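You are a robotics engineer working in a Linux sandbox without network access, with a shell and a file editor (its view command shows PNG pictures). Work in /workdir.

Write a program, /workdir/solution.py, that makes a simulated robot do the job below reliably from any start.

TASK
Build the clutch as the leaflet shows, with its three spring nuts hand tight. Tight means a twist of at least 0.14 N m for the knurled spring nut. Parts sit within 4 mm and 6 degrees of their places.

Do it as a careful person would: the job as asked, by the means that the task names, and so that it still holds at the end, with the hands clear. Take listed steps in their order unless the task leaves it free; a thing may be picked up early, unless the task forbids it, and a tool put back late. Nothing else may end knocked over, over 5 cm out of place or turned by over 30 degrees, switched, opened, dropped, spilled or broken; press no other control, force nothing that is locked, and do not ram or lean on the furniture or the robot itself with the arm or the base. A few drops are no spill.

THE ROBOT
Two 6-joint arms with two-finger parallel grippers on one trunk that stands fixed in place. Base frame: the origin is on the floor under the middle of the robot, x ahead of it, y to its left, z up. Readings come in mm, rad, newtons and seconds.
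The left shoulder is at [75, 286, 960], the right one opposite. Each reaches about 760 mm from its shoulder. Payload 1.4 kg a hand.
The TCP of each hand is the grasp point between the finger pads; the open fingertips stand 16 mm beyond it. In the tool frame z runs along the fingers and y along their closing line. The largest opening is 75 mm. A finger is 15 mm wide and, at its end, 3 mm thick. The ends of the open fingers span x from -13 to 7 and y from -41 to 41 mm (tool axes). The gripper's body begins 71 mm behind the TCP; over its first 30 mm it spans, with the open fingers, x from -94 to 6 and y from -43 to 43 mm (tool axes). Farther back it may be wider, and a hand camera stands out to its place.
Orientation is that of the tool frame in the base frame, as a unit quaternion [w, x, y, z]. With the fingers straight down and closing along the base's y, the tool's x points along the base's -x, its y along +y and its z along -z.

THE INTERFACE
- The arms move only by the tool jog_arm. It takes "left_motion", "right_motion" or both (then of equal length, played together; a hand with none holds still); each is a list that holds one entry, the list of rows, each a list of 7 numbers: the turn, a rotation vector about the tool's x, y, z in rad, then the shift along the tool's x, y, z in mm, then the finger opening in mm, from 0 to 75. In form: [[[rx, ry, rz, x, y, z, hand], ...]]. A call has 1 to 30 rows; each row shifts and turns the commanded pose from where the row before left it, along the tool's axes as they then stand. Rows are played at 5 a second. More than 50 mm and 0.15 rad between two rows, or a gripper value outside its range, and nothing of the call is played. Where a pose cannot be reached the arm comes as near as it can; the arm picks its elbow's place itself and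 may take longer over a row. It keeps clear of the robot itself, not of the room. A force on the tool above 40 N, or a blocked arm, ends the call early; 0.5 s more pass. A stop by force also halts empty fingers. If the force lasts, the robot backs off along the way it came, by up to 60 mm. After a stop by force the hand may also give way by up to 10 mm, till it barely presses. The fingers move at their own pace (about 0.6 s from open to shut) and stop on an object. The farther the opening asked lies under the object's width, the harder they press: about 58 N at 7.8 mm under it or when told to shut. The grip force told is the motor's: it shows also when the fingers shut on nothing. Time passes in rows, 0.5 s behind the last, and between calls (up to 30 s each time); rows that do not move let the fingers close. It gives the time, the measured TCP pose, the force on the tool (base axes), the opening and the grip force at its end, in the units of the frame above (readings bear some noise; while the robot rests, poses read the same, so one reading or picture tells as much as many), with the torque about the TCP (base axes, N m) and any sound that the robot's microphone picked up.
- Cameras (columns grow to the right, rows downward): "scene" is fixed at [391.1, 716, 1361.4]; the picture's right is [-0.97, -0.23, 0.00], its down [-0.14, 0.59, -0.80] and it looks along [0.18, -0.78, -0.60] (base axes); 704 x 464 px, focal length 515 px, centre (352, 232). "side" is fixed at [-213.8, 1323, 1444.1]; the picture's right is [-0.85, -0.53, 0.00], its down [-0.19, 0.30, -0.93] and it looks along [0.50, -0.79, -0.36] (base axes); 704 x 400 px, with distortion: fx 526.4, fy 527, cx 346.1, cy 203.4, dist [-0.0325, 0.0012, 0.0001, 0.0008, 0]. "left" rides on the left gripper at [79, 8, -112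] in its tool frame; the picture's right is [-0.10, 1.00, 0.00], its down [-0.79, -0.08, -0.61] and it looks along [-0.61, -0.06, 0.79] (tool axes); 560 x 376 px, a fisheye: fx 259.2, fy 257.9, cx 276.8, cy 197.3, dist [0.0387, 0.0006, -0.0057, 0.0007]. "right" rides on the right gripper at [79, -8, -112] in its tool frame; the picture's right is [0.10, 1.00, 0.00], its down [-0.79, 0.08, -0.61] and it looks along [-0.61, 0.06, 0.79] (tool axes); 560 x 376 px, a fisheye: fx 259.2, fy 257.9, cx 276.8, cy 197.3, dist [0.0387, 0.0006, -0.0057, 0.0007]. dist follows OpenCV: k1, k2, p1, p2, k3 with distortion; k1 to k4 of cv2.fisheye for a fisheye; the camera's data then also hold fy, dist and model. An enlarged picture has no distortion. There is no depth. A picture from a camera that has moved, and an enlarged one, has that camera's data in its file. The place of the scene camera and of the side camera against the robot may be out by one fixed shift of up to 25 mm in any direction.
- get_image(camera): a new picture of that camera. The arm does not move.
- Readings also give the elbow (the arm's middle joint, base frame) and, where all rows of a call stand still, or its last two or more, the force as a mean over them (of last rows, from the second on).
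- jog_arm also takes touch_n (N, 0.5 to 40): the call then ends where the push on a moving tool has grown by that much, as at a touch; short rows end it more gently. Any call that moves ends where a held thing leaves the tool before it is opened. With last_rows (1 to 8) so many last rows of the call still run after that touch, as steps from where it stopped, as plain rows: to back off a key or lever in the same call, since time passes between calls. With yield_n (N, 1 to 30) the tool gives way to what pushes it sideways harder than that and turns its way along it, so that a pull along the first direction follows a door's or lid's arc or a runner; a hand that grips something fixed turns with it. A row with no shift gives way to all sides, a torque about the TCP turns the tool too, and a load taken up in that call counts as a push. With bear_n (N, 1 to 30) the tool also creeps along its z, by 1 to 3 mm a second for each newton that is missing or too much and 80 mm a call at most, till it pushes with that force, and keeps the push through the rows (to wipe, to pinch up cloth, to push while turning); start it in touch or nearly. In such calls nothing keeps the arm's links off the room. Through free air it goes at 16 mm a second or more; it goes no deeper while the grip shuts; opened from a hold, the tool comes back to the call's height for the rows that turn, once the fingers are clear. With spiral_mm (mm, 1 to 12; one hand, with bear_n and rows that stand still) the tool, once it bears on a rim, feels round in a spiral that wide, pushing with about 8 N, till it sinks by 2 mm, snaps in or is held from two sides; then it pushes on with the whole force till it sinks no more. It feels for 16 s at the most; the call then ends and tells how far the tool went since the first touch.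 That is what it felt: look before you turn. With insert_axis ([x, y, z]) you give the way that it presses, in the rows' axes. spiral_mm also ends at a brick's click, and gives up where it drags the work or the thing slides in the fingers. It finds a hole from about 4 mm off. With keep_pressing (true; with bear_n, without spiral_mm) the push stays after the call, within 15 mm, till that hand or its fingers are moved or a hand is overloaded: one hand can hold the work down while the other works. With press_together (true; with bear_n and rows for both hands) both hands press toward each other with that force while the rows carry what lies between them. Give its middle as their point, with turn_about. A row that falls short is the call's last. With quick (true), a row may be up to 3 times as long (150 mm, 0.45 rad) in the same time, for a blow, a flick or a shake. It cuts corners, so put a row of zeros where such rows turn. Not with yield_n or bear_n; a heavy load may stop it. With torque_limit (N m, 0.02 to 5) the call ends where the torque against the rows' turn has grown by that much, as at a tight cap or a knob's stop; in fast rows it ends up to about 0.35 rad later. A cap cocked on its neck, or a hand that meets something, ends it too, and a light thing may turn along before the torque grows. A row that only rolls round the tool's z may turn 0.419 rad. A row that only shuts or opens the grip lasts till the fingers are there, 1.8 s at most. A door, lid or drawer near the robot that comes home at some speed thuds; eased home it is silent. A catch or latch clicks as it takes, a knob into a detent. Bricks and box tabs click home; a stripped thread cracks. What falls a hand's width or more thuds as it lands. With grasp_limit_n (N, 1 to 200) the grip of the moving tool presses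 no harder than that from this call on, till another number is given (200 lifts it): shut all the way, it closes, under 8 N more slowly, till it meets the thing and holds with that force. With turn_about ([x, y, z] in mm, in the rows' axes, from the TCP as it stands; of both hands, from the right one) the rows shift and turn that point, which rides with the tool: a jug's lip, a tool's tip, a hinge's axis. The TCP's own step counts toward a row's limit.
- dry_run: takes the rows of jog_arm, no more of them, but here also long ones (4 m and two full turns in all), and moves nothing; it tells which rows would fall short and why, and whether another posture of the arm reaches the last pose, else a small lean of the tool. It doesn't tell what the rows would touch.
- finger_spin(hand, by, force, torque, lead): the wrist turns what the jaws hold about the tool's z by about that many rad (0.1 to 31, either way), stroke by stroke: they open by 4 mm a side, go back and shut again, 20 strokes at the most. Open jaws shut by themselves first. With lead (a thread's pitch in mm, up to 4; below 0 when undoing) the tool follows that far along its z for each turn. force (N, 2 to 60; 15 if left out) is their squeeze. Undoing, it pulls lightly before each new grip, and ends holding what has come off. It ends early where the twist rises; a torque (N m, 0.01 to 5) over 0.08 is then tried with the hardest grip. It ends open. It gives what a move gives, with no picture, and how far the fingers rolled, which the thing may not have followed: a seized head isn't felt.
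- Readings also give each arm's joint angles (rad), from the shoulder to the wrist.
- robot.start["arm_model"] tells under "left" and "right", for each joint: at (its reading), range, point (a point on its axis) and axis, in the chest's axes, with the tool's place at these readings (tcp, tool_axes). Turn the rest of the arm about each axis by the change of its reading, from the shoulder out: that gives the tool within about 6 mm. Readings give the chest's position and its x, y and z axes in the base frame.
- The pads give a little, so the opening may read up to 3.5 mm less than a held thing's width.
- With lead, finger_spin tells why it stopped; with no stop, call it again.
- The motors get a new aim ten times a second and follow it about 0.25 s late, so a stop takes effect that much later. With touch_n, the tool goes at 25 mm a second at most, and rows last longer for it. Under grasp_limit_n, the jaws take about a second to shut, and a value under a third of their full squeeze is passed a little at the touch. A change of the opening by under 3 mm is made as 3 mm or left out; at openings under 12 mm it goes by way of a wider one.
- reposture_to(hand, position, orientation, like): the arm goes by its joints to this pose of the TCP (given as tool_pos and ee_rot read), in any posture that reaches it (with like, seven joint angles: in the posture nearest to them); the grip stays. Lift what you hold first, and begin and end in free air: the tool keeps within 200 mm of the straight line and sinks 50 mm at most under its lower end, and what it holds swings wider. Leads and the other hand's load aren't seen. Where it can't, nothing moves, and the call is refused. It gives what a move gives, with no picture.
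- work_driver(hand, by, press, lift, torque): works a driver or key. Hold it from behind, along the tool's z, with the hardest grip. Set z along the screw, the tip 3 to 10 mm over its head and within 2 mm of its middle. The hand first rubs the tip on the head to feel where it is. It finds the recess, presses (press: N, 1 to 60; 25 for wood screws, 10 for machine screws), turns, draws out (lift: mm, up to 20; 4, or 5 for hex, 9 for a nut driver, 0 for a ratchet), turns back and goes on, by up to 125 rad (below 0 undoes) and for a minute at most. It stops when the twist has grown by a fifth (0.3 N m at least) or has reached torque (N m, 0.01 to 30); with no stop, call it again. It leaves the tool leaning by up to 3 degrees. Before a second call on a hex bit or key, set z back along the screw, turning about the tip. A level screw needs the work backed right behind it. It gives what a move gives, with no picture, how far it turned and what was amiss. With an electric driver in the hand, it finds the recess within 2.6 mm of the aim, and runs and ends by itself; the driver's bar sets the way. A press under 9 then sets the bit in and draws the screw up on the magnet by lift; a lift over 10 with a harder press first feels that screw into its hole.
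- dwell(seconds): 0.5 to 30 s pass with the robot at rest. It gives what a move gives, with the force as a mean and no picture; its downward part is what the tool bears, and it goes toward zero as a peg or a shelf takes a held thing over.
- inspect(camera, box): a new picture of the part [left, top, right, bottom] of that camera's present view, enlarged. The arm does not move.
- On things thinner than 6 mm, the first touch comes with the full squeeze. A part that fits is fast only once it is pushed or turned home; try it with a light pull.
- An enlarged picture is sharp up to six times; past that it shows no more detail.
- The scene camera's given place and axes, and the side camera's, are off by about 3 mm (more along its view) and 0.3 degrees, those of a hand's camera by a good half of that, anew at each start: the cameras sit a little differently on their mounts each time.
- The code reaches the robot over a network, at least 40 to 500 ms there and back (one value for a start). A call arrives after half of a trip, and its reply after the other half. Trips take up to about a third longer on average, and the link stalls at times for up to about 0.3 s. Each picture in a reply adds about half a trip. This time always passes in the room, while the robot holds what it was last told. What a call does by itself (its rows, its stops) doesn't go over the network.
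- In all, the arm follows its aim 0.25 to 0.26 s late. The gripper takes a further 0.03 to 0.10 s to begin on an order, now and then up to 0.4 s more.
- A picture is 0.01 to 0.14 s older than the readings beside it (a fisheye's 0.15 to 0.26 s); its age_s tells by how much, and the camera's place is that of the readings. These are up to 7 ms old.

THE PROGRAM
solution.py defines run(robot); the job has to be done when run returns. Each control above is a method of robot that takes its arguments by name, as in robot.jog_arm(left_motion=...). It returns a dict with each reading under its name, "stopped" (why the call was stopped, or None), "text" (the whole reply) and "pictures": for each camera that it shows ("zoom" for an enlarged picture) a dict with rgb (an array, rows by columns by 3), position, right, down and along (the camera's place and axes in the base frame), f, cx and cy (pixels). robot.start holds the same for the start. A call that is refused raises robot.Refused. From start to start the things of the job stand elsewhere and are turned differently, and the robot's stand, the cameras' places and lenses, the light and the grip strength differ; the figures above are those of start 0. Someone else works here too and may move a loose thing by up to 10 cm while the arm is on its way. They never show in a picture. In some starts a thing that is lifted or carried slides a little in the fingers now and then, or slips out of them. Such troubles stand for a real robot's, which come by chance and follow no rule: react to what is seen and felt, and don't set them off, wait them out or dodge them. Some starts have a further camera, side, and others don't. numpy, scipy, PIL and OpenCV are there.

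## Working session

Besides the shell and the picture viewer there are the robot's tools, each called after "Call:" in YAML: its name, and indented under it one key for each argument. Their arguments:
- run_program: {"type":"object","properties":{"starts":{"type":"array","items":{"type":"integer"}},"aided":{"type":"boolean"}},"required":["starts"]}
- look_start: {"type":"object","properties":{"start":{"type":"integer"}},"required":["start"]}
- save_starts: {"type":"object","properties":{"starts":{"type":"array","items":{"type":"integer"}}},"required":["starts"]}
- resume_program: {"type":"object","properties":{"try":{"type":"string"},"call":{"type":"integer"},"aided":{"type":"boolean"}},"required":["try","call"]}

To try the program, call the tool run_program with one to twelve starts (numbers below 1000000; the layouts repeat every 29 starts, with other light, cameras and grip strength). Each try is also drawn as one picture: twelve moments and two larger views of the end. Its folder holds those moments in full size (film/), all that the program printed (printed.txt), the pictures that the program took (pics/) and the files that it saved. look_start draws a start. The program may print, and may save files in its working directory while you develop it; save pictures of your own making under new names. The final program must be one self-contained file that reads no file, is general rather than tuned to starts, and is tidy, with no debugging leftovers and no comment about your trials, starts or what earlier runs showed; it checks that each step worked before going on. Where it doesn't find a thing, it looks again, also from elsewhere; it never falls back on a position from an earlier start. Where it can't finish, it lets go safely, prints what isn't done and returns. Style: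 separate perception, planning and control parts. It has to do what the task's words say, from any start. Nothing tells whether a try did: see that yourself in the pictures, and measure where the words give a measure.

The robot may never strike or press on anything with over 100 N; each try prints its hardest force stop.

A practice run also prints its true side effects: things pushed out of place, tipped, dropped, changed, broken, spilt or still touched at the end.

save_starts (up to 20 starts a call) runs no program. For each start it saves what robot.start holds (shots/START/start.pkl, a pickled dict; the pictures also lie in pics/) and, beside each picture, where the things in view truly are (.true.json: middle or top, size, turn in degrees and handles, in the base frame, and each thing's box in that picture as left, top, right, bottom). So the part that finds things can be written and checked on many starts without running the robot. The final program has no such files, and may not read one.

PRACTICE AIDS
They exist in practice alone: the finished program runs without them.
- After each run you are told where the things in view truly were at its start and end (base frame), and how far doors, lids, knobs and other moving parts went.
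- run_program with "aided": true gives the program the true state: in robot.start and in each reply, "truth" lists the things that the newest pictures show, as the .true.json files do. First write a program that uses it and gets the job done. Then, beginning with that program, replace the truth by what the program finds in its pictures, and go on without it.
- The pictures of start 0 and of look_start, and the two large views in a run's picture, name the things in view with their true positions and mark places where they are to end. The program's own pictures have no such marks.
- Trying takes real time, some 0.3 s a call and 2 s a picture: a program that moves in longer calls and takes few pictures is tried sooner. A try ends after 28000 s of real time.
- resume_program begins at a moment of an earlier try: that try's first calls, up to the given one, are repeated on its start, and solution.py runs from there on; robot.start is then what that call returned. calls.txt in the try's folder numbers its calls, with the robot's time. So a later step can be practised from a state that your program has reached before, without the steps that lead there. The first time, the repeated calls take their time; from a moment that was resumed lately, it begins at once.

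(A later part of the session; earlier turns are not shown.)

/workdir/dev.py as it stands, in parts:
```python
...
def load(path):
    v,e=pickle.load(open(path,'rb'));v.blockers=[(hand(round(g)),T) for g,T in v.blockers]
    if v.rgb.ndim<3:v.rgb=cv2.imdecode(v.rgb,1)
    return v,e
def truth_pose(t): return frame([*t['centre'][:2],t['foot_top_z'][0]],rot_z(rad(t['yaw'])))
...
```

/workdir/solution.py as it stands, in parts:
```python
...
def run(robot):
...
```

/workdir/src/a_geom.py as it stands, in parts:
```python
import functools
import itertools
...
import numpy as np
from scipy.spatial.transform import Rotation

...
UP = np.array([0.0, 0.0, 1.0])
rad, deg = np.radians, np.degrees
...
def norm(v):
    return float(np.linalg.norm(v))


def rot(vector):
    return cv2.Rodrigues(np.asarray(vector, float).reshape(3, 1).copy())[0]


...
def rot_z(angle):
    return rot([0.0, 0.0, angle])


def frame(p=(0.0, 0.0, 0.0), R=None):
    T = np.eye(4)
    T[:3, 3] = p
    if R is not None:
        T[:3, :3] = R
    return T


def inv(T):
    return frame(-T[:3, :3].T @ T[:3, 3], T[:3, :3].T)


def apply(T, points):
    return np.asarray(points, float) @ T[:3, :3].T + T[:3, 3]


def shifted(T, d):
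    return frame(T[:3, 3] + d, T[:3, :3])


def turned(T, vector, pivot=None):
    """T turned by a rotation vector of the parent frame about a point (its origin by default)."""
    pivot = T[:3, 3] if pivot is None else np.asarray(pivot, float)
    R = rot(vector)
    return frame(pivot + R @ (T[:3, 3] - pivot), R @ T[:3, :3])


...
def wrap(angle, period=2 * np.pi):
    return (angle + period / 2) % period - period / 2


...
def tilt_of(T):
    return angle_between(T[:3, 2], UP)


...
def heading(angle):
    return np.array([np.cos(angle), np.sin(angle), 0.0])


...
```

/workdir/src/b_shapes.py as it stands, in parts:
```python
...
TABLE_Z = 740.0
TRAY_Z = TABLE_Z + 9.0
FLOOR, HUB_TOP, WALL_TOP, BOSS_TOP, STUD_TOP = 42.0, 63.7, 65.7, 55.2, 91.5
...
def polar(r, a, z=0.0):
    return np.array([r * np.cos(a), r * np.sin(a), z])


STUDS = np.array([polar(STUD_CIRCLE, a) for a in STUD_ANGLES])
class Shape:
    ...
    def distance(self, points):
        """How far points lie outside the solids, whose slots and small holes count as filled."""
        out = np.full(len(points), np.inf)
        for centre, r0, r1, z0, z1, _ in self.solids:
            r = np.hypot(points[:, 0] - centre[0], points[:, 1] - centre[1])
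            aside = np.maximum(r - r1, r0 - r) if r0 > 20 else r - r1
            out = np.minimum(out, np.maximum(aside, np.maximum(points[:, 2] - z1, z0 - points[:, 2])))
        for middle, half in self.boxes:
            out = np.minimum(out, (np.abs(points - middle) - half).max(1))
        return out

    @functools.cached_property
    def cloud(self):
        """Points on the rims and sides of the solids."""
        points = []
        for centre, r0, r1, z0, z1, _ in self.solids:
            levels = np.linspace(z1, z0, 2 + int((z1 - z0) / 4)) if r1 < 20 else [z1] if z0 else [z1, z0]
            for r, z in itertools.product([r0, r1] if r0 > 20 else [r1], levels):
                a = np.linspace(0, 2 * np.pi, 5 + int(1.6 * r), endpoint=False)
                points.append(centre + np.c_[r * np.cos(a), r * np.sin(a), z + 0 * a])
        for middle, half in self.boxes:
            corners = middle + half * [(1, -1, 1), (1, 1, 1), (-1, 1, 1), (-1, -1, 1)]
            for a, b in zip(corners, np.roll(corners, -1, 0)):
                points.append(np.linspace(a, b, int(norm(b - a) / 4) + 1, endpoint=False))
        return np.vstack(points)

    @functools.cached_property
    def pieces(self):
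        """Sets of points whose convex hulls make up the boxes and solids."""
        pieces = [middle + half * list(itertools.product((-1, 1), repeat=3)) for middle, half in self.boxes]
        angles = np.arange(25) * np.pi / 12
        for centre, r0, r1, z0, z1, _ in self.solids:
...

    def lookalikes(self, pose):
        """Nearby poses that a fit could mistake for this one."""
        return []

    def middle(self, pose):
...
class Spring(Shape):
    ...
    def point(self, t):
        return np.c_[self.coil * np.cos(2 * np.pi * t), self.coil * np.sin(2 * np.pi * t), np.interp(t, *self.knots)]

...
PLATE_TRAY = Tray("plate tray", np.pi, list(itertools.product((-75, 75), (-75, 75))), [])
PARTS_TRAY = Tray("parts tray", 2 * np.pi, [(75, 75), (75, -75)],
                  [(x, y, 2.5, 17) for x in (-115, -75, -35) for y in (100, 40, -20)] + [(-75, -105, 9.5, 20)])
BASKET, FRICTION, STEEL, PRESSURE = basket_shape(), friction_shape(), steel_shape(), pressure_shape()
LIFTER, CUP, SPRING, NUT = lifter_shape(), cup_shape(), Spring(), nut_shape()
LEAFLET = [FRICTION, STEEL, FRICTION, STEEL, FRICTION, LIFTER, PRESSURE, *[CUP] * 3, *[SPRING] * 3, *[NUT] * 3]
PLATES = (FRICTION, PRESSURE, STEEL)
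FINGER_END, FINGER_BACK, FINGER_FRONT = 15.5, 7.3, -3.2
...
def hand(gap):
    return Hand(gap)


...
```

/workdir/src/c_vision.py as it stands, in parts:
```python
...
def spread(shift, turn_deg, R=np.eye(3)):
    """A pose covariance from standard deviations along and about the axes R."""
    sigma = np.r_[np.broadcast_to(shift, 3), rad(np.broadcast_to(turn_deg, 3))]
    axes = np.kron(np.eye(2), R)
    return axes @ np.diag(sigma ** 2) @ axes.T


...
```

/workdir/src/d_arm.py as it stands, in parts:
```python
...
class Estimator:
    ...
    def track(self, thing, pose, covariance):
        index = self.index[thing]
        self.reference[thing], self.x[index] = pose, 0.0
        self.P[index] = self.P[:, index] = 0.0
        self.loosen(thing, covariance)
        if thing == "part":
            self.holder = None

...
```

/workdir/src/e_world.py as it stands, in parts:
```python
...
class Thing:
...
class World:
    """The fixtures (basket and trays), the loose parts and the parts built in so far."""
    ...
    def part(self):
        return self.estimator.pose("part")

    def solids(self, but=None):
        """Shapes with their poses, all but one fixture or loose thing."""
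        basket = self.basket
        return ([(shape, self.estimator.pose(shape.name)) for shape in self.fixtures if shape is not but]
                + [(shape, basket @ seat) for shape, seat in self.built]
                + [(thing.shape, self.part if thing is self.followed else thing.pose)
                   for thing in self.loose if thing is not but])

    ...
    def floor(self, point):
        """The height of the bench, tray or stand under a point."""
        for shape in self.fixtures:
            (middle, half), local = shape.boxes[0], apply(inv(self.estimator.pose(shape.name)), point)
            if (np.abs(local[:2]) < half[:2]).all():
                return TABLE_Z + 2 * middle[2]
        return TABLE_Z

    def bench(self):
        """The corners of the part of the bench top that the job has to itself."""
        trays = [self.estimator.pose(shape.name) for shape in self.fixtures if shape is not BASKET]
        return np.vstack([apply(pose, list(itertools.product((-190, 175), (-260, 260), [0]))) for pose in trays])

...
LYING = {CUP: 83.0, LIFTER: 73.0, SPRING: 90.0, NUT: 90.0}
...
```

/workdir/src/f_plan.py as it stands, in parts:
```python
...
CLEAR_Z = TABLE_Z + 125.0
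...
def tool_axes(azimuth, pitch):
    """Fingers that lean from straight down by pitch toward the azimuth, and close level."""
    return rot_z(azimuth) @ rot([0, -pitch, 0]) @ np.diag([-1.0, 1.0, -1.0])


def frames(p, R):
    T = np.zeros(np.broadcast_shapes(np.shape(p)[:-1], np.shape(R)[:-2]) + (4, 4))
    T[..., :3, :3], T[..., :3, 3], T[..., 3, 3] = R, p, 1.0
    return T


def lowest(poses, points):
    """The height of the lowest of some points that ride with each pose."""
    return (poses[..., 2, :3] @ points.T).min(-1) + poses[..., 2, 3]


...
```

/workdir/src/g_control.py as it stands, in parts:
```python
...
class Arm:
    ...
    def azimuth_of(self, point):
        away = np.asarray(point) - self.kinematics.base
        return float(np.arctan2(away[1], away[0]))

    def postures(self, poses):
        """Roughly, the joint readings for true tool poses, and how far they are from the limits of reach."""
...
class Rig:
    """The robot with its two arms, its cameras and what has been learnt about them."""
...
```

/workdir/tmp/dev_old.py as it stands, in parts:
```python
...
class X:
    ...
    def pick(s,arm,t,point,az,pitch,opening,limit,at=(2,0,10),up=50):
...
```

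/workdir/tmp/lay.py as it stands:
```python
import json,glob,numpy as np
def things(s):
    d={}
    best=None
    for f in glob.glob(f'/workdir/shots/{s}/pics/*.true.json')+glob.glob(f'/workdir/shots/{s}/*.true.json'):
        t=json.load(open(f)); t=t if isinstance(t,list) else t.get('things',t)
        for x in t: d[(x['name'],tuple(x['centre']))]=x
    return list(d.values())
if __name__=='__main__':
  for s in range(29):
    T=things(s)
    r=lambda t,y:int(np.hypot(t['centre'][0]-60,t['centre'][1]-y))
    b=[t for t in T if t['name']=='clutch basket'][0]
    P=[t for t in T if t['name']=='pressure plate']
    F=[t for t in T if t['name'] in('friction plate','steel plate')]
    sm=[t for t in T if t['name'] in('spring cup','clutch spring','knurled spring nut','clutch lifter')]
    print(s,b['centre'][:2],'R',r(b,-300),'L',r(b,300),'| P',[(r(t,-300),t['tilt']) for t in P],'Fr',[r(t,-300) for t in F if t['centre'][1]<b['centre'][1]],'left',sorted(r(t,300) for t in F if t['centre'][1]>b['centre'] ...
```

```bash
cd /workdir
python3 - <<'E'
import re
p='/workdir/src/b_shapes.py';s=open(p).read()
s=s.replace('''    def lookalikes(self, pose):
        """Nearby poses that a fit could mistake for this one."""
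        return []
''','''    @functools.cached_property
    def turns(self):
        """The turns about z that leave the shape as it is, in steps of 10 degrees for a round one."""
        return np.array([frame(R=rot_z(a)) for a in np.arange(0, 2 * np.pi - 1e-6, self.period or rad(10))])

    def ways_up(self, pose):
        """The poses, either end up, that are the same as this one."""
        return [pose]

    def lookalikes(self, pose):
        """Nearby poses that a fit could mistake for this one."""
        return []
''')
s=s.replace('''    def lookalikes(self, pose):
        return [pose @ frame(self.PITCH''','''    def ways_up(self, pose):
        middle_turn = self.knots[0][-1] / 2
        return [pose, pose @ turned(np.eye(4), np.pi * heading(2 * np.pi * middle_turn), 15.93 * UP)]

    def lookalikes(self, pose):
        return [pose @ frame(self.PITCH''')
open(p,'w').write(s)
E
cat >> src/f_plan.py <<'E'


# ======================================================================================
# PLANNING 2: how to hold a part, and how to get it from where it is to where it goes
# ======================================================================================
Grip = collections.namedtuple("Grip", "pose width cost")
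Hold = collections.namedtuple("Hold", "cost tool part opening")
Move = collections.namedtuple("Move", "cost arm width pick place")
NO_HOLD = Hold(np.inf, None, None, None)


def axis_grips(height, pad, width, pitches, azimuths=(0,)):
    """Grips across the axis at a height, with a point of the pads (x, z) there."""
    turns = [tool_axes(rad(a), rad(p)) for a in azimuths for p in pitches]
    return [Grip(frame(height * UP - R @ [pad[0], 0.0, pad[1]], R), width, 0.0) for R in turns]


def ring_grips(radius, width, thickness, azimuth=0.0, cost=0.0):
    """Grips across a ring's width; the fingertips bite below it, and the pads' contact is centred on a radius."""
    grips = []
    outline = np.array([(FINGER_BACK, 0, FINGER_END), (FINGER_FRONT, 0, FINGER_END), (-26.0, 0, -10.8), (7.5, 0, -10.8)])
    for side, pitch, (bite, risk) in itertools.product((-1, 1), range(5, 61, 5), ((5.5, 0.0), (3.5, 0.6), (-0.4, 3.0))):
        ahead, _, up = (outline @ tool_axes(0.0, rad(pitch)).T).T
        level = up[0] + bite + thickness / 2
        contact = (np.interp(level, up[:3], ahead[:3]) + np.interp(level, up[::3], ahead[::3])) / 2
        facing = azimuth + side * np.pi / 2
        position = polar(radius, azimuth, thickness / 2 - level) - contact * heading(facing)
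        grips.append(Grip(frame(position, tool_axes(facing, rad(pitch))), width, cost + risk))
    return grips


ANY_PITCH = range(-180, 180, 5)
GRIPS = {FRICTION: ring_grips(52.5, 19.0, 3.0) + ring_grips(49.7, 13.5, 3.0, rad(22.5), 0.3),
         STEEL: ring_grips(49.2, 13.0, 2.0),
         PRESSURE: axis_grips(22.0, (2.5, 12.0), 15.5, range(0, 66, 5), range(0, 120, 10)),
         LIFTER: axis_grips(17.0, (2.0, 10.5), 15.5, ANY_PITCH),
         CUP: axis_grips(21.3, (1.5, 9.0), 25.0, range(-115, 116, 5)) + axis_grips(8.0, (2.5, 12.0), 21.0, range(120, 241, 5)),
         SPRING: axis_grips(25.0, (2.5, 12.0), 15.5, range(-90, 91, 5)),
         NUT: axis_grips(9.0, (2.5, 12.0), 18.3, range(-90, 91, 5)) + axis_grips(4.1, (2.5, 12.0), 18.3, range(95, 266, 5))}
HIGHEST_DROP = {FRICTION: 34.0, STEEL: 32.0, LIFTER: 10.0, PRESSURE: 7.0, CUP: 15.0, SPRING: 14.0, NUT: 0.0}
SAFE_LEAN = {CUP: 18.0, NUT: 30.0, SPRING: 7.0}


class Room:
    """What a hand has to keep clear of near a point."""

    def __init__(self, world, centre, but=None):
        near = [(shape, pose) for shape, pose in world.solids(but) if norm((pose[:3, 3] - centre)[:2]) < 220 + shape.radius]
        self.solids = [(shape, inv(pose), shape.bounds(pose)[:, 2].max(), shape.middle(pose)) for shape, pose in near]
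        self.cloud = np.vstack([np.zeros((0, 3))] + [apply(pose, shape.cloud) for shape, pose in near])
        self.back = world.bench()[:, 0].max()

    def clearance(self, tool, opening):
        """The hand's least distance from anything, beyond the berths that its pieces want; 6 mm is plenty."""
        model = hand(round(opening))
        corners, berths = apply(tool, model.corners.reshape(-1, 3)), np.repeat(model.BERTHS, 8)
        low = corners[:, 2] - berths
        least = min(6.0, low.min() - TABLE_Z, self.back - corners[:, 0].max())
        for shape, back, top, middle in self.solids:
            near = (low < top + 6) & (np.linalg.norm(corners - middle, axis=1) < shape.radius + shape.height / 2 + 10)
            if near.any():
                least = min(least, (shape.distance(apply(back, corners[near])) - berths[near]).min())
        if least < 0:
            return least
        points = apply(inv(tool), self.cloud[self.cloud[:, 2] > low.min() - 6])
        return min(least, model.clearance(points[(points[:, 2] < 22) & (np.abs(points[:, 1]) < 55)]))


def strain(arm, tools):
    """What tool poses cost an arm, which must also be able to rise from them; infinite if out of its reach."""
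    bottom = lowest(tools, hand(30).corners.reshape(-1, 3))
    q, margin = arm.postures(tools)
    raised = frames(tools[..., :3, 3] + np.maximum(CLEAR_Z + 20 - bottom, 0)[..., None] * UP, tools[..., :3, :3])
    margin = np.minimum(margin, arm.postures(raised)[1] + 0.03)
    pitch = np.arccos(np.clip(-tools[..., 2, 2], -1, 1))
    cost = 4 * np.maximum(0.25 - margin, 0) + 0.1 * np.abs(q[..., 5]) + 0.5 * np.maximum(pitch - rad(25), 0)
    return np.where((margin > 0.055) & (bottom > TABLE_Z - 35), cost, np.inf)


class Site:
    """The ways for an arm to hold a shape at one pose, with each of some grips.

    The part may be let go up to a drop above the pose, or leaning. The hand also has to clear a sweep about the vertical."""

    def __init__(self, arm, room, shape, pose, grips, spares, drop=0.0, leans=(0.0,), sweep=()):
        self.room, self.grips, self.spares, self.drop, self.sweep, self.pivot = room, grips, spares, drop, sweep, pose[:3, 3]
        held = np.array([grip.pose for grip in grips])[:, None]
        tools = np.concatenate([self.leaning(pose @ shape.turns @ held, rad(lean), shape.radius) for lean in leans], 1)
        self.tools, self.known = tools, {}
        self.costs = np.max([strain(arm, turned(np.eye(4), a * UP, self.pivot) @ tools) for a in (0.0, *sweep)], 0)
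        self.costs += np.repeat(np.abs(leans) / (np.abs(leans).max() + 1e-9), len(shape.turns))

    def leaning(self, tools, angle, radius):
        """Tool poses turned about their closing line through the part's foot, which stays clear of the floor."""
        R = Rotation.from_rotvec(angle * tools[..., :3, 1].reshape(-1, 3)).as_matrix().reshape(tools.shape[:2] + (3, 3))
        return frames(self.pivot + radius * abs(np.sin(angle)) * UP - R @ self.pivot, R) @ tools

    def clearance(self, tool, opening):
        least = self.room.clearance(tool, opening)
        others = [turned(tool, a * UP, self.pivot) for a in self.sweep] + [shifted(tool, h * UP) for h in (8, 20)]
        for other in others:
            least = min(least, self.room.clearance(other, opening)) if least > 0 else least
        return least

    def best(self, k):
        """The best hold with grip k."""
        if k not in self.known:
            grip, best, found = self.grips[k], NO_HOLD, 0
            for i in np.argsort(self.costs[k]):
                if self.costs[k, i] >= best.cost or found >= 6:
                    break
                hold = min((self.fitted(grip, self.tools[k, i], self.costs[k, i], spare) for spare in self.spares),
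                           key=lambda other: other.cost)
                best, found = min(best, hold, key=lambda other: other.cost), found + (hold is not NO_HOLD)
            self.known[k] = best
        return self.known[k]

    def fitted(self, grip, tool, cost, spare):
        """A hold at the height, up to the allowed drop, that best trades the drop against the hand's room."""
        best, rise, opening = NO_HOLD, 0.0, grip.width + spare
        while True:
            raised = shifted(tool, rise * UP)
            clear = self.clearance(raised, opening)
            total = cost + 0.06 * rise + 0.35 * max(2.5 - clear, 0) + 0.08 * (max(self.spares) - spare)
            if clear > 0.3 and total < best.cost:
                best = Hold(total, raised, raised @ inv(grip.pose), opening)
            if clear > 2.3 or rise >= self.drop:
                return best
            rise = min(rise + max(2.0 - clear, 0.8), self.drop)


class Planner:
    def __init__(self, arms, world):
        self.arms, self.world = list(arms), world

    def pick_site(self, arm, thing, pose):
        room = Room(self.world, pose[:3, 3], but=thing)
        return Site(arm, room, thing.shape, pose, GRIPS[thing.shape], (13.0, 8.0))

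    def seat_site(self, arm, thing, seat, grips):
        pose, shape = self.world.basket @ seat, thing.shape
        return Site(arm, Room(self.world, pose[:3, 3], but=thing), shape, pose, grips, (7.0,), HIGHEST_DROP[shape],
                    sweep=rad([-20.0, -40.0]) if shape is NUT else ())

    def rest_site(self, arm, thing, pose, grips):
        lean = SAFE_LEAN.get(thing.shape, 0.0) * (tilt_of(pose) < 0.1)
        return Site(arm, Room(self.world, pose[:3, 3], but=thing), thing.shape, pose, grips, (8.0,), 3.0,
                    lean * np.array([0, -0.5, 0.5, -1, 1]) if lean else (0.0,))

    @staticmethod
    def link(arm, source, target):
        """The best move between two sites, or None."""
        own = np.array([grip.cost for grip in source.grips])
        bounds, best, found = own + source.costs.min(1) + target.costs.min(1), None, 0
        for k in np.argsort(bounds):
            if bounds[k] >= (best.cost if best else np.inf) or found >= 8:
                break
            if source.best(k) is not NO_HOLD and target.best(k) is not NO_HOLD:
                cost, found = own[k] + source.best(k).cost + target.best(k).cost, found + 1
                if not best or cost < best.cost:
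                    best = Move(cost, arm, source.grips[k].width, source.best(k), target.best(k))
        return best

    def picks(self, thing, pose):
        sites = [(arm, self.pick_site(arm, thing, way)) for arm in self.arms for way in thing.shape.ways_up(pose)]
        return [(arm, site) for arm, site in sites if np.isfinite(site.costs).any()]

    def cheapest(self, picks, target):
        """The best move from any of some pick sites to the site that a function gives for an arm."""
        targets = {arm: target(arm) for arm in {arm for arm, _ in picks}}
        moves = (self.link(arm, site, targets[arm]) for arm, site in picks)
        return min(filter(None, moves), key=lambda move: move.cost, default=None)

    def to_seat(self, thing, picks, seat):
        return self.cheapest(picks, lambda arm: self.seat_site(arm, thing, seat, GRIPS[thing.shape]))

    def to_rest(self, thing, picks, pose):
        return self.cheapest(picks, lambda arm: self.rest_site(arm, thing, pose, GRIPS[thing.shape]))

    def free_spots(self, thing):
        """Places to put a thing down: a plate on free rails, a small part on flat ground near either arm or both."""
        world, others = self.world, self.world.solids(but=thing)
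        trays = [(shape, pose) for shape, pose in others if isinstance(shape, Tray)]
        if thing.shape in PLATES:
            rests = np.vstack([apply(pose, shape.rests) for shape, pose in trays])
            parts = [(shape, pose) for shape, pose in others if shape not in world.fixtures]
            return [p for p in rests if all(norm((p - shape.middle(pose))[:2]) > 70 + shape.radius for shape, pose in parts)]
        grid = list(itertools.product(range(-165, 126, 12), range(-165, 166, 12), [0]))
        points = np.vstack([apply(pose, grid) for _, pose in trays])
        points[:, 2] = [world.floor(p) for p in points]
        cloud = np.vstack([apply(pose, shape.cloud) for shape, pose in others])
        room = cKDTree(cloud[:, :2]).query(points[:, :2])[0]
        points, room = points[(room > 19) & (points[:, 2] < TRAY_Z + 1)], room[(room > 19) & (points[:, 2] < TRAY_Z + 1)]
        reach = np.array([np.linalg.norm((points - arm.kinematics.base)[:, :2], axis=1) for arm in self.arms])
        own = np.argmin([norm((thing.middle - arm.kinematics.base)[:2]) for arm in self.arms])
        spots = []
        for cost, count in ((np.abs(reach[own] - 400), 3), (reach.max(0), 2), (np.abs(reach[1 - own] - 400), 1)):
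            cost = cost - 3 * np.minimum(room, 35)
            for _ in range(count):
                spots.append(points[cost.argmin()])
                cost = cost + 1000 * (np.linalg.norm(points - spots[-1], axis=1) < 45)
        return spots

    def standing(self, thing):
        return [frame(spot) for spot in self.free_spots(thing)]

    def lying(self, thing):
        """Poses in which a small part would lie on the free spots, the ones across the arms' reach first."""
        shape, poses = thing.shape, []
        for aside, spot in itertools.product(rad([90, -90, 60, -60, 120, -120, 30, -30, 150, -150, 0, 180]), self.free_spots(thing)[:2]):
            arm = min(self.arms, key=lambda arm: norm((spot - arm.kinematics.base)[:2]))
            pose = frame(R=rot_z(arm.azimuth_of(spot) + aside) @ rot([0, rad(LYING[shape]), 0]))
            poses.append(shifted(pose, spot - [*shape.middle(pose)[:2], lowest(pose, shape.cloud)]))
        return poses

    def next_move(self, thing, seat):
        """The move that seats a thing, or else one that puts it down in a better way; and that resting pose."""
        picks = self.picks(thing, thing.pose)
        direct = self.to_seat(thing, picks, seat)
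        if direct or not picks:
            return direct, None
        handy = [pose for pose in self.standing(thing) if self.to_seat(thing, self.picks(thing, pose), seat)]
        for pose in handy:
            move = self.to_rest(thing, picks, pose)
            if move:
                return move, pose
        fallback = None, None
        for pose in self.lying(thing) if thing.shape in LYING else []:
            move = self.to_rest(thing, picks, pose)
            if move:
                later = self.picks(thing, pose)
                if any(self.to_rest(thing, later, upright) for upright in handy[:3]):
                    return move, pose
                fallback = fallback if fallback[0] else (move, pose)
        return fallback
E
sed -i 's/^import functools/import collections\nimport functools/; s/^from scipy.spatial.transform import Rotation/from scipy.spatial import cKDTree\nfrom scipy.spatial.transform import Rotation/' src/a_geom.py
cat > tmp/plantest.py <<'E'
import sys; sys.path.insert(0,'/workdir'); sys.path.insert(0,'/workdir/src'); sys.path.insert(0,'/workdir/tmp')
from g_control import *
from lay import things
class FR: pass
def seats():
    out=[];z=FLOOR
    for s in LEAFLET[:5]: out.append((s,frame(z*UP)));z+=s.height
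    out+=[(LIFTER,frame(FLOOR*UP)),(PRESSURE,frame(z*UP))]
    for s,h in((CUP,48.5),(SPRING,50),(NUT,88.2)): out+=[(s,frame(p+h*UP)) for p in STUDS]
    return out
def setup(s,az=0):
    r=FR();r.start=pickle.load(open(f'/workdir/shots/{s}/start.pkl','rb'));rig=Rig(r);w=World(rig.estimator);T=things(s)
    b=[t for t in T if t['name']==BASKET.name][0];B=truth_pose(b);rig.estimator.track(BASKET.name,B,spread(1,1))
    L=[t for t in T if t['name'] in(FRICTION.name,STEEL.name) and t['centre'][1]>b['centre'][1]]
    c=np.mean([t['centre'] for t in L],0);c[2]=740;yaw=wrap(rad(L[0]['yaw']),np.pi/2)
    if len(L)<4:c=B[:3,3]+[0,255,0]
    rig.estimator.track(PLATE_TRAY.name,frame(c,rot_z(yaw)),spread(1,1))
    f=[t for t in T if t['name']==FRICTION.name and t['centre'][1]<b['centre'][1]][0];yaw=wrap(rad(f['yaw']),np.pi/2)
    rig.estimator.track(PARTS_TRAY.name,frame(np.r_[f['centre'][:2],740]-rot_z(yaw)@[75,75,0],rot_z(yaw)),spread(1,1))
    w.fixtures=[BASKET,PLATE_TRAY,PARTS_TRAY]
    for t in T:
        S=SH.get(t['name'])
        if S and S is not BASKET:
            P=truth_pose(t)
            if t['tilt']>3:
                P=frame(R=rot_z(az)@rot([0,rad(t['tilt']),0]));P=shifted(P,np.array(t['centre'])-S.middle(P));P=shifted(P,UP*(t['foot_top_z'][0]-lowest(P,S.cloud)))
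            w.loose.append(Thing(S,P))
    return rig,w,Planner(rig.arms.values(),w)
def pitch(T): return int(round(deg(np.arccos(-T[2,2]))*np.sign(-T[2,0]+1e-9)))
def azo(arm,T): return int(round(deg(wrap(np.arctan2(T[1,1],T[0,1])-np.pi/2-arm.azimuth_of(T[:3,3])))))
def brief(m,seat=None,w=None):
    return '%s c%.1f p%d/%d a%d/%d o%d z%.0f'%(m.arm.name[0],m.cost,pitch(m.pick.tool),pitch(m.place.tool),azo(m.arm,m.pick.tool),azo(m.arm,m.place.tool),m.pick.opening-m.width,m.place.part[2,3]-740)
if __name__=='__main__':
  for s in map(int,sys.argv[2:]):
    rig,w,pl=setup(s,1.0);out=[];t0=time.process_time()
    for S,seat in seats():
        c=[t for t in w.loose if t.shape is S]
        if not c:continue
        t=min(c,key=lambda t:(tilt_of(t.pose)>.1,-t.pose[1,3]));o=S.name.split()[-1][:3] if S not in PLATES else S.name[:3]
        for i in range(4):
            m,rest=pl.next_move(t,seat)
            if not m:o+=' NONE(t%d)'%deg(tilt_of(t.pose));break
            if sys.argv[1]=='v' or rest is not None or m.cost>3:o+=' '+brief(m)
            if rest is None:break
            o+=' ->t%d'%deg(tilt_of(rest));t.pose=rest
        if len(o)>3:out.append(o)
        w.loose.remove(t);w.built.append((S,shifted(seat,-6.2*UP*(S is NUT))))
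    print(s,'%.0fs'%(time.process_time()-t0),('\n   ' if sys.argv[1]=='v' else ' | ').join(out),flush=True)
E
python3 tmp/plantest.py v 23 0
```

```text
23 3s fri l c2.4 p25/25 a-65/-21 o13 z74
   ste l c1.9 p25/25 a-69/-14 o13 z74
   fri l c1.7 p25/25 a-71/37 o13 z72
   ste l c1.7 p30/30 a-53/11 o13 z74
   fri r c1.9 p35/35 a54/-10 o13 z74
   lif r c0.6 p45/45 a5/33 o13 z42
   pre r c0.5 p35/35 a34/3 o13 z58
   cup r c0.7 p45/45 a1/-26 o13 z51
   cup r c0.8 p30/30 a1/41 o13 z60
   cup r c0.6 p20/20 a-4/5 o13 z58
   spr r c0.3 p30/30 a1/-6 o13 z54
   spr r c0.3 p25/25 a-4/0 o13 z54
   spr r c0.2 p25/25 a-5/-16 o13 z54
   nut r c0.1 p30/30 a0/24 o13 z88
   nut r c0.1 p25/25 a43/21 o13 z88
0 4s fri l c2.9 p55/55 a-63/10 o13 z74
   ste l c2.3 p50/50 a-66/-16 o13 z74
   fri r c2.0 p45/45 a44/11 o13 z72
   ste l c2.1 p50/50 a-53/-16 o13 z74
   fri r c2.8 p45/45 a60/34 o13 z74
   lif r c0.6 p45/45 a1/31 o13 z42
   pre r c0.6 p55/55 a-42/41 o13 z55
   cup r c1.0 p45/45 a1/2 o13 z59
   cup r c1.3 p50/50 a20/-42 o13 z62
   cup r c0.7 p45/45 a-2/22 o13 z51
   spr r c0.6 p45/45 a2/-19 o13 z54
   spr r c0.6 p40/40 a0/-2 o13 z54
   spr r c0.8 p0/0 a35/88 o13 z8 ->t90 r c0.8 p-15/75 a-88/-8 o13 z54
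   nut r c0.4 p45/45 a-3/22 o13 z88
   nut NONE(t90)
```

```bash
cd /workdir && python3 - <<'E'
p='/workdir/src/b_shapes.py';s=open(p).read()
s=s.replace('''        """How far points lie outside the solids, whose slots and small holes count as filled."""''','''        """How far points lie outside the solids; slots, small holes and the room under a plate count as filled."""''')
s=s.replace('''            out = np.minimum(out, np.maximum(aside, np.maximum(points[:, 2] - z1, z0 - points[:, 2])))''','''            below = z0 - points[:, 2] if r1 < 20 else -np.inf
            out = np.minimum(out, np.maximum(aside, np.maximum(points[:, 2] - z1, below)))''')
open(p,'w').write(s)
p='/workdir/src/f_plan.py';s=open(p).read()
s=s.replace('''    def clearance(self, tool, opening):
        least = self.room.clearance(tool, opening)
        others = [turned(tool, a * UP, self.pivot) for a in self.sweep] + [shifted(tool, h * UP) for h in (8, 20)]
        for other in others:
            least = min(least, self.room.clearance(other, opening)) if least > 0 else least
        return least
''','''    def clearance(self, tool, opening, width):
        least = self.room.clearance(tool, opening)
        others = [turned(tool, a * UP, self.pivot) for a in self.sweep] + [shifted(tool, h * UP) for h in (8, 20)]
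        for other, gap in [(tool, width)] + [(other, opening) for other in others]:
            least = min(least, self.room.clearance(other, gap)) if least > 0 else least
        return least
''').replace("clear = self.clearance(raised, opening)","clear = self.clearance(raised, opening, grip.width)")
open(p,'w').write(s)
E
python3 tmp/plantest.py v 23; python3 tmp/plantest.py q $(seq 0 28)
```

```text
23 3s fri l c3.1 p20/20 a-90/-45 o13 z74
   ste l c1.9 p25/25 a-69/-14 o13 z74
   fri l c1.8 p25/25 a-71/37 o13 z74
   ste l c1.7 p30/30 a-53/11 o13 z74
   fri r c2.7 p45/45 a78/13 o13 z75
   lif r c0.8 p45/45 a5/33 o13 z49
   pre r c0.5 p35/35 a34/3 o13 z58
   cup r c0.7 p30/30 a1/4 o13 z59
   cup r c0.8 p30/30 a1/41 o13 z60
   cup r c0.6 p20/20 a-4/5 o13 z58
   spr r c0.3 p30/30 a1/-6 o13 z54
   spr r c0.3 p25/25 a-4/0 o13 z54
   spr r c0.2 p25/25 a-5/-16 o13 z54
   nut r c0.1 p30/30 a0/24 o13 z88
   nut r c0.1 p25/25 a-48/21 o13 z88
0 5s fri l c3.8 p55/55 a-63/10 o13 z72 | fri r c3.4 p50/50 a-1/20 o8 z72 | spr r c0.8 p0/0 a35/88 o13 z8 ->t90 | nut NONE(t90)
1 5s fri l c3.4 p40/40 a0/-17 o8 z74 | spr r c1.3 p5/5 a31/-91 o8 z17 ->t90
2 3s fri l c3.3 p35/35 a-9/-3 o8 z74
3 2s fri l c3.2 p40/40 a63/11 o13 z74
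4 5s fri l c4.1 p50/50 a59/4 o13 z75 | fri r c6.1 p55/55 a-58/-18 o13 z68 | lif r c0.0 p20/20 a-1/1 o13 z0 ->t0 | cup NONE(t83) | spr r c0.9 p5/5 a34/-91 o13 z17 ->t90 | nut r c0.0 p15/15 a-3/-3 o13 z0 ->t0
5 3s fri l c3.6 p30/30 a61/31 o13 z72
6 5s fri l c3.2 p30/30 a-2/-13 o8 z75 | cup NONE(t83)
7 3s fri l c3.5 p50/50 a7/4 o8 z74
8 2s fri l c3.4 p40/40 a61/27 o13 z72
9 6s spr r c0.8 p2/0 a56/-91 o13 z17 ->t90
10 4s fri l c4.2 p50/50 a65/6 o13 z75 | fri r c3.4 p50/50 a-11/15 o8 z72 | cup NONE(t83)
11 2s fri l c3.9 p50/50 a62/8 o13 z75 | fri r c3.4 p50/50 a-15/17 o8 z72
12 3s fri l c3.7 p55/55 a-59/10 o13 z74
13 5s fri l c3.4 p40/40 a67/-6 o13 z72 | cup r c1.0 p2/10 a35/87 o13 z19 ->t83
14 3s fri l c3.2 p50/50 a75/20 o13 z74
15 2s fri l c3.5 p45/45 a57/7 o13 z74 | fri r c3.2 p55/55 a55/-7 o13 z72
16 3s fri l c3.6 p30/30 a61/13 o13 z72
17 3s fri l c4.0 p50/50 a1/-17 o8 z72 | fri r c3.4 p50/50 a-15/8 o8 z72 | nut NONE(t90)
18 5s cup NONE(t83)
19 3s 
20 7s fri l c3.4 p35/35 a56/6 o13 z73 | cup NONE(t83) | spr r c0.8 p2/0 a44/-91 o13 z17 ->t90
21 2s fri l c3.7 p55/55 a-69/8 o13 z74
22 2s fri l c4.0 p55/55 a-59/-27 o13 z72 | fri r c3.4 p50/50 a4/-15 o8 z72
23 3s fri l c3.1 p20/20 a-90/-45 o13 z74
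24 5s fri l c3.2 p50/50 a75/3 o13 z74 | cup NONE(t83)
25 3s fri l c4.6 p55/55 a-65/-18 o13 z72 | ste l c3.3 p50/50 a-55/-23 o13 z74 | fri r c3.8 p45/45 a60/10 o13 z73 | lif r c0.8 p0/0 a-105/-4 o13 z0 ->t0
26 3s fri l c3.1 p35/35 a87/26 o13 z74
27 5s fri l c3.5 p40/40 a61/19 o13 z72 | fri r c3.0 p40/40 a54/5 o13 z72 | spr r c0.8 p2/0 a52/-91 o13 z17 ->t90
28 5s fri l c3.3 p35/35 a-12/-11 o8 z74 | cup NONE(t83)
```

```bash
cd /workdir && cat > tmp/pt2.py <<'E'
from plantest import *
S_=dict(seats())
for s in map(int,sys.argv[1:]):
  for az in (1.0,2.5,4.2):
    rig,w,pl=setup(s,az)
    for t in w.loose:
        if t.shape in(CUP,NUT) and tilt_of(t.pose)>1:
            picks=pl.picks(t,t.pose);arm=rig.arms['right'];site=dict(picks).get(arm)
            ok=[(k,site.best(k)) for k in range(len(site.grips))] if site else []
            ok=[(k,h) for k,h in ok if h is not NO_HOLD]
            st=pl.standing(t);handy=[p for p in st if pl.to_seat(t,pl.picks(t,p),S_[t.shape])]
            ly=[pl.to_rest(t,picks,p) for p in pl.lying(t)]
            print(s,az,t.shape.name,np.round(t.middle),'r',int(norm((t.middle-arm.kinematics.base)[:2])),'inbasket',np.round(apply(inv(w.basket),t.middle)),'picks',[pitch(h.tool) for k,h in ok],'spots r',[int(norm((p[:3,3]-arm.kinematics.base)[:2])) for p in st],len(handy),'lying',sum(map(bool,ly)),[any(pl.to_rest(t,pl.picks(t,p),u) for u in handy[:3]) for p in pl.lying(t)[:6]])
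E
cd tmp && python3 pt2.py 0 6 18 24 28 4
```

```text
0 1.0 knurled spring nut [ 441. -275.  746.] r 381 inbasket [ 236. -143.    6.] picks [] spots r [411, 392, 392, 489, 523, 644] 6 lying 0 [True, True, True, True, True, True]
0 2.5 knurled spring nut [ 441. -275.  746.] r 381 inbasket [ 236. -143.    6.] picks [] spots r [411, 392, 392, 489, 523, 644] 6 lying 0 [True, True, True, True, True, True]
0 4.2 knurled spring nut [ 441. -275.  746.] r 381 inbasket [ 236. -143.    6.] picks [] spots r [411, 392, 392, 489, 523, 644] 6 lying 0 [True, True, True, True, True, True]
6 1.0 spring cup [522. -44. 744.] r 528 inbasket [ 94. -28.   4.] picks [] spots r [404, 404, 402, 402, 536, 782] 6 lying 0 [True, True, True, True, True, True]
6 2.5 spring cup [522. -44. 744.] r 528 inbasket [ 94. -28.   4.] picks [] spots r [404, 404, 402, 402, 536, 782] 6 lying 0 [True, True, True, True, True, True]
6 4.2 spring cup [522. -44. 744.] r 528 inbasket [ 94. -28.   4.] picks [] spots r [404, 404, 402, 402, 536, 782] 6 lying 0 [True, True, True, True, True, True]
18 1.0 spring cup [ 376. -141.  744.] r 353 inbasket [  99. -155.    4.] picks [] spots r [419, 394, 426, 439, 463, 657] 6 lying 0 [True, True, True, True, True, True]
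18 2.5 spring cup [ 376. -141.  744.] r 353 inbasket [  99. -155.    4.] picks [] spots r [419, 394, 426, 439, 463, 657] 6 lying 0 [True, True, True, True, True, True]
18 4.2 spring cup [ 376. -141.  744.] r 353 inbasket [  99. -155.    4.] picks [] spots r [419, 394, 426, 439, 463, 657] 6 lying 0 [True, True, True, True, True, True]
24 1.0 spring cup [ 372. -109.  744.] r 365 inbasket [ -79. -245.    4.] picks [] spots r [409, 396, 405, 434, 403, 884] 6 lying 0 [True, True, True, False, False, True]
24 2.5 spring cup [ 372. -109.  744.] r 365 inbasket [ -79. -245.    4.] picks [] spots r [409, 396, 405, 434, 403, 884] 6 lying 0 [True, True, True, False, False, True]
24 4.2 spring cup [ 372. -109.  744.] r 365 inbasket [ -79. -245.    4.] picks [] spots r [409, 396, 405, 434, 403, 884] 6 lying 0 [True, True, True, False, False, True]
28 1.0 spring cup [ 372. -178.  744.] r 334 inbasket [ 155. -148.    4.] picks [] spots r [392, 393, 407, 504, 374, 753] 6 lying 0 [True, True, True, True, True, True]
28 2.5 spring cup [ 372. -178.  744.] r 334 inbasket [ 155. -148.    4.] picks [] spots r [392, 393, 407, 504, 374, 753] 6 lying 0 [True, True, True, True, True, True]
28 4.2 spring cup [ 372. -178.  744.] r 334 inbasket [ 155. -148.    4.] picks [] spots r [392, 393, 407, 504, 374, 753] 6 lying 0 [True, True, True, True, True, True]
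4 1.0 spring cup [488. -49. 744.] r 496 inbasket [  68. -188.    4.] picks [] spots r [430, 378, 390, 443, 575, 575] 6 lying 0 [True, True, True, True, True, True]
4 2.5 spring cup [488. -49. 744.] r 496 inbasket [  68. -188.    4.] picks [] spots r [430, 378, 390, 443, 575, 575] 6 lying 0 [True, True, True, True, True, True]
4 4.2 spring cup [488. -49. 744.] r 496 inbasket [  68. -188.    4.] picks [] spots r [430, 378, 390, 443, 575, 575] 6 lying 0 [True, True, True, True, True, True]
```

```bash
cd /workdir && sed -i "s/P=shifted(P,UP\*(t\['foot_top_z'\]\[0\]-lowest(P,S.cloud)))/P=shifted(P,UP*max(w.floor(np.array(t['centre'],float))-lowest(P,S.cloud),-1))/" tmp/plantest.py && sed -i 's/or m.cost>3:/or m.cost>4.5:/; s/setup(s,1.0)/setup(s,float(os.environ.get("AZ",1)))/' tmp/plantest.py && (python3 tmp/plantest.py q $(seq 0 28) | grep '>\|NONE' & AZ=3.3 python3 tmp/plantest.py q $(seq 0 28) | grep '>\|NONE' > /tmp/o2; wait; echo; cat /tmp/o2)
```

```text
0 3s nut NONE(t90)
1 4s spr r c2.1 p40/-47 a32/-96 o8 z9 ->t0
4 5s fri r c6.1 p55/55 a-58/-18 o13 z68 | lif r c0.0 p20/20 a-1/1 o13 z0 ->t0 | cup r c0.2 p22/22 a26/89 o13 z19 ->t83 | spr r c0.9 p45/-45 a35/-101 o13 z9 ->t0 | nut r c0.0 p15/15 a-3/-3 o13 z0 ->t0
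6 5s cup r c0.6 p38/37 a30/91 o13 z19 ->t83
10 4s cup r c0.6 p38/37 a42/91 o13 z10 ->t83
17 3s nut NONE(t90)
25 3s fri l c4.6 p55/55 a-65/-18 o13 z72 | lif r c0.8 p0/0 a-105/-4 o13 z0 ->t0

0 3s nut r c0.8 p50/-25 a5/85 o13 z2 ->t0
1 4s spr r c0.9 p45/-45 a-18/-95 o13 z9 ->t0
4 4s fri r c6.1 p55/55 a-58/-18 o13 z68 | lif r c0.0 p25/25 a-1/0 o13 z0 ->t0 | pre r c0.5 p55/50 a-29/5 o13 z18 ->t0 | cup NONE(t83) | nut r c0.0 p15/15 a-3/-3 o13 z0 ->t0
6 5s cup NONE(t83)
9 7s spr r c0.2 p0/0 a6/-91 o13 z17 ->t90
10 4s cup NONE(t83)
13 5s cup r c0.9 p10/3 a-11/-91 o13 z19 ->t83
15 3s nut r c0.1 p14/-25 a-5/-80 o13 z0 ->t0
17 3s nut NONE(t90)
20 4s cup r c0.8 p38/-45 a-25/-91 o13 z9 ->t0
21 2s nut r c0.1 p23/-15 a2/-76 o13 z9 ->t0
25 3s fri l c4.6 p55/55 a-65/-18 o13 z72 | lif r c0.8 p0/0 a-105/-4 o13 z0 ->t0 | cup r c0.4 p43/-40 a12/-93 o13 z0 ->t0
```

```bash
cd /workdir/tmp && sed -i 's/for az in (1.0,2.5,4.2)/for az in (1.0,2.5,3.3,4.9)/' pt2.py && python3 pt2.py 0 17 6 4 10 | cut -c1-230; python3 -c "
from lay import things
for s in (0,17,6,4,10):
  for t in things(s):
    if t['tilt']>50: print(s,t)
"
```

```text
0 1.0 knurled spring nut [ 441. -275.  749.] r 381 inbasket [ 236. -143.    9.] picks [] spots r [411, 392, 392, 489, 523, 644] 6 lying 0 [True, True, True, True, True, False]
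0 2.5 knurled spring nut [ 441. -275.  749.] r 381 inbasket [ 236. -143.    9.] picks [] spots r [411, 392, 392, 489, 523, 644] 6 lying 0 [True, True, True, True, True, True]
0 3.3 knurled spring nut [ 441. -275.  749.] r 381 inbasket [ 236. -143.    9.] picks [10, 11, 14, 18, 20, 25, 30, 35, 40, 45, 50, 55] spots r [411, 392, 392, 489, 523, 644] 6 lying 18 [True, True, True, True, True, True]
0 4.9 knurled spring nut [ 441. -275.  749.] r 381 inbasket [ 236. -143.    9.] picks [] spots r [411, 396, 392, 489, 523, 644] 6 lying 0 [True, True, True, True, True, True]
17 1.0 knurled spring nut [ 536. -111.  749.] r 512 inbasket [117. -80.   9.] picks [] spots r [392, 417, 393, 545, 417, 545] 6 lying 0 [True, True, True, True, True, True]
17 2.5 knurled spring nut [ 536. -111.  749.] r 512 inbasket [117. -80.   9.] picks [] spots r [392, 417, 393, 545, 417, 545] 6 lying 0 [True, True, True, True, True, True]
17 3.3 knurled spring nut [ 536. -111.  749.] r 512 inbasket [117. -80.   9.] picks [] spots r [392, 417, 393, 545, 417, 545] 6 lying 0 [True, True, True, True, True, True]
17 4.9 knurled spring nut [ 536. -111.  749.] r 512 inbasket [117. -80.   9.] picks [22, 27, -14, -11] spots r [392, 417, 393, 545, 417, 545] 6 lying 22 [True, True, True, True, True, True]
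6 1.0 spring cup [522. -44. 752.] r 528 inbasket [ 94. -28.  12.] picks [38, 43, 48] spots r [404, 404, 402, 402, 536, 782] 6 lying 14 [True, True, True, True, True, True]
6 2.5 spring cup [522. -44. 752.] r 528 inbasket [ 94. -28.  12.] picks [] spots r [404, 404, 402, 402, 536, 782] 6 lying 0 [True, True, True, True, True, True]
6 3.3 spring cup [522. -44. 752.] r 528 inbasket [ 94. -28.  12.] picks [] spots r [404, 404, 402, 402, 536, 782] 6 lying 0 [True, True, True, True, True, True]
6 4.9 spring cup [522. -44. 752.] r 528 inbasket [ 94. -28.  12.] picks [20, 25, 29, 34, 39, 43, 49, -28, -23, -18, -13, -13, -10, 10, 12, 16, 20] spots r [404, 404, 402, 402, 536, 782] 6 lying 24 [True, True, True, True, True, Tr
4 1.0 spring cup [488. -49. 752.] r 496 inbasket [  68. -188.   12.] picks [16, 17, 22, 27, 32, 37, 43, 48, 53] spots r [430, 378, 390, 443, 575, 575] 6 lying 14 [True, True, True, True, True, True]
4 2.5 spring cup [488. -49. 752.] r 496 inbasket [  68. -188.   12.] picks [-16, -12, -10, 10, 13, 16, 18, 23, 28, 33, 38, 43, 48, 53, -38, -33, -28, -23, -18, -13, -8, -10, 10, 12, 16, 20] spots r [430, 378, 390, 443, 575, 575] 6
4 3.3 spring cup [488. -49. 752.] r 496 inbasket [  68. -188.   12.] picks [] spots r [430, 378, 394, 443, 418, 575] 6 lying 0 [True, True, True, True, True, True]
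4 4.9 spring cup [488. -49. 752.] r 496 inbasket [  68. -188.   12.] picks [-16, -12, -10, 10, 13, 16, 18, 23, 28, 33, 38, 43, -8, -3, 2] spots r [430, 378, 390, 443, 575, 575] 6 lying 24 [True, True, True, True, True, True]
10 1.0 spring cup [ 555. -144.  752.] r 519 inbasket [ 94. -45.  12.] picks [38, 43, 48] spots r [411, 436, 392, 506, 541, 570] 6 lying 14 [True, True, True, True, False, True]
10 2.5 spring cup [ 555. -144.  752.] r 519 inbasket [ 94. -45.  12.] picks [] spots r [411, 436, 392, 506, 541, 570] 6 lying 0 [True, True, True, True, False, True]
10 3.3 spring cup [ 555. -144.  752.] r 519 inbasket [ 94. -45.  12.] picks [] spots r [411, 436, 392, 506, 541, 570] 6 lying 0 [True, True, True, True, False, True]
10 4.9 spring cup [ 555. -144.  752.] r 519 inbasket [ 94. -45.  12.] picks [16, 20, 25, 29, 34, 39, -13, -10, 10, 12, 16, 20, 24, 29] spots r [411, 436, 392, 506, 541, 570] 6 lying 24 [True, True, True, True, False, True]
0 {'name': 'clutch spring', 'centre': [456.0, -143.0, 748.0], 'size': [16.0, 16.0, 32.0], 'yaw': 37.0, 'tilt': 90, 'foot_top_z': [737.0, 758.0], 'box': [162, 202, 178, 218]}
0 {'name': 'knurled spring nut', 'centre': [441.0, -275.0, 749.0], 'size': [19.0, 18.0, 13.0], 'yaw': 91.0, 'tilt': 90, 'foot_top_z': [737.0, 761.0], 'box': [104, 204, 115, 215]}
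17 {'name': 'knurled spring nut', 'centre': [536.0, -111.0, 749.0], 'size': [19.0, 18.0, 13.0], 'yaw': 179.0, 'tilt': 90, 'foot_top_z': [737.0, 761.0]}
6 {'name': 'spring cup', 'centre': [522.0, -44.0, 751.0], 'size': [26.0, 25.0, 22.0], 'yaw': 0.0, 'tilt': 83, 'foot_top_z': [732.0, 770.0], 'box': [220, 238, 235, 252]}
4 {'name': 'spring cup', 'centre': [488.0, -49.0, 751.0], 'size': [26.0, 25.0, 22.0], 'yaw': 9.0, 'tilt': 83, 'foot_top_z': [732.0, 770.0], 'box': [73, 216, 86, 229]}
4 {'name': 'clutch spring', 'centre': [433.0, -134.0, 748.0], 'size': [16.0, 16.0, 32.0], 'yaw': 90.0, 'tilt': 90, 'foot_top_z': [737.0, 758.0], 'box': [40, 197, 52, 213]}
10 {'name': 'spring cup', 'centre': [555.0, -144.0, 751.0], 'size': [26.0, 25.0, 22.0], 'yaw': -8.0, 'tilt': 83, 'foot_top_z': [732.0, 770.0], 'box': [63, 234, 74, 244]}
```

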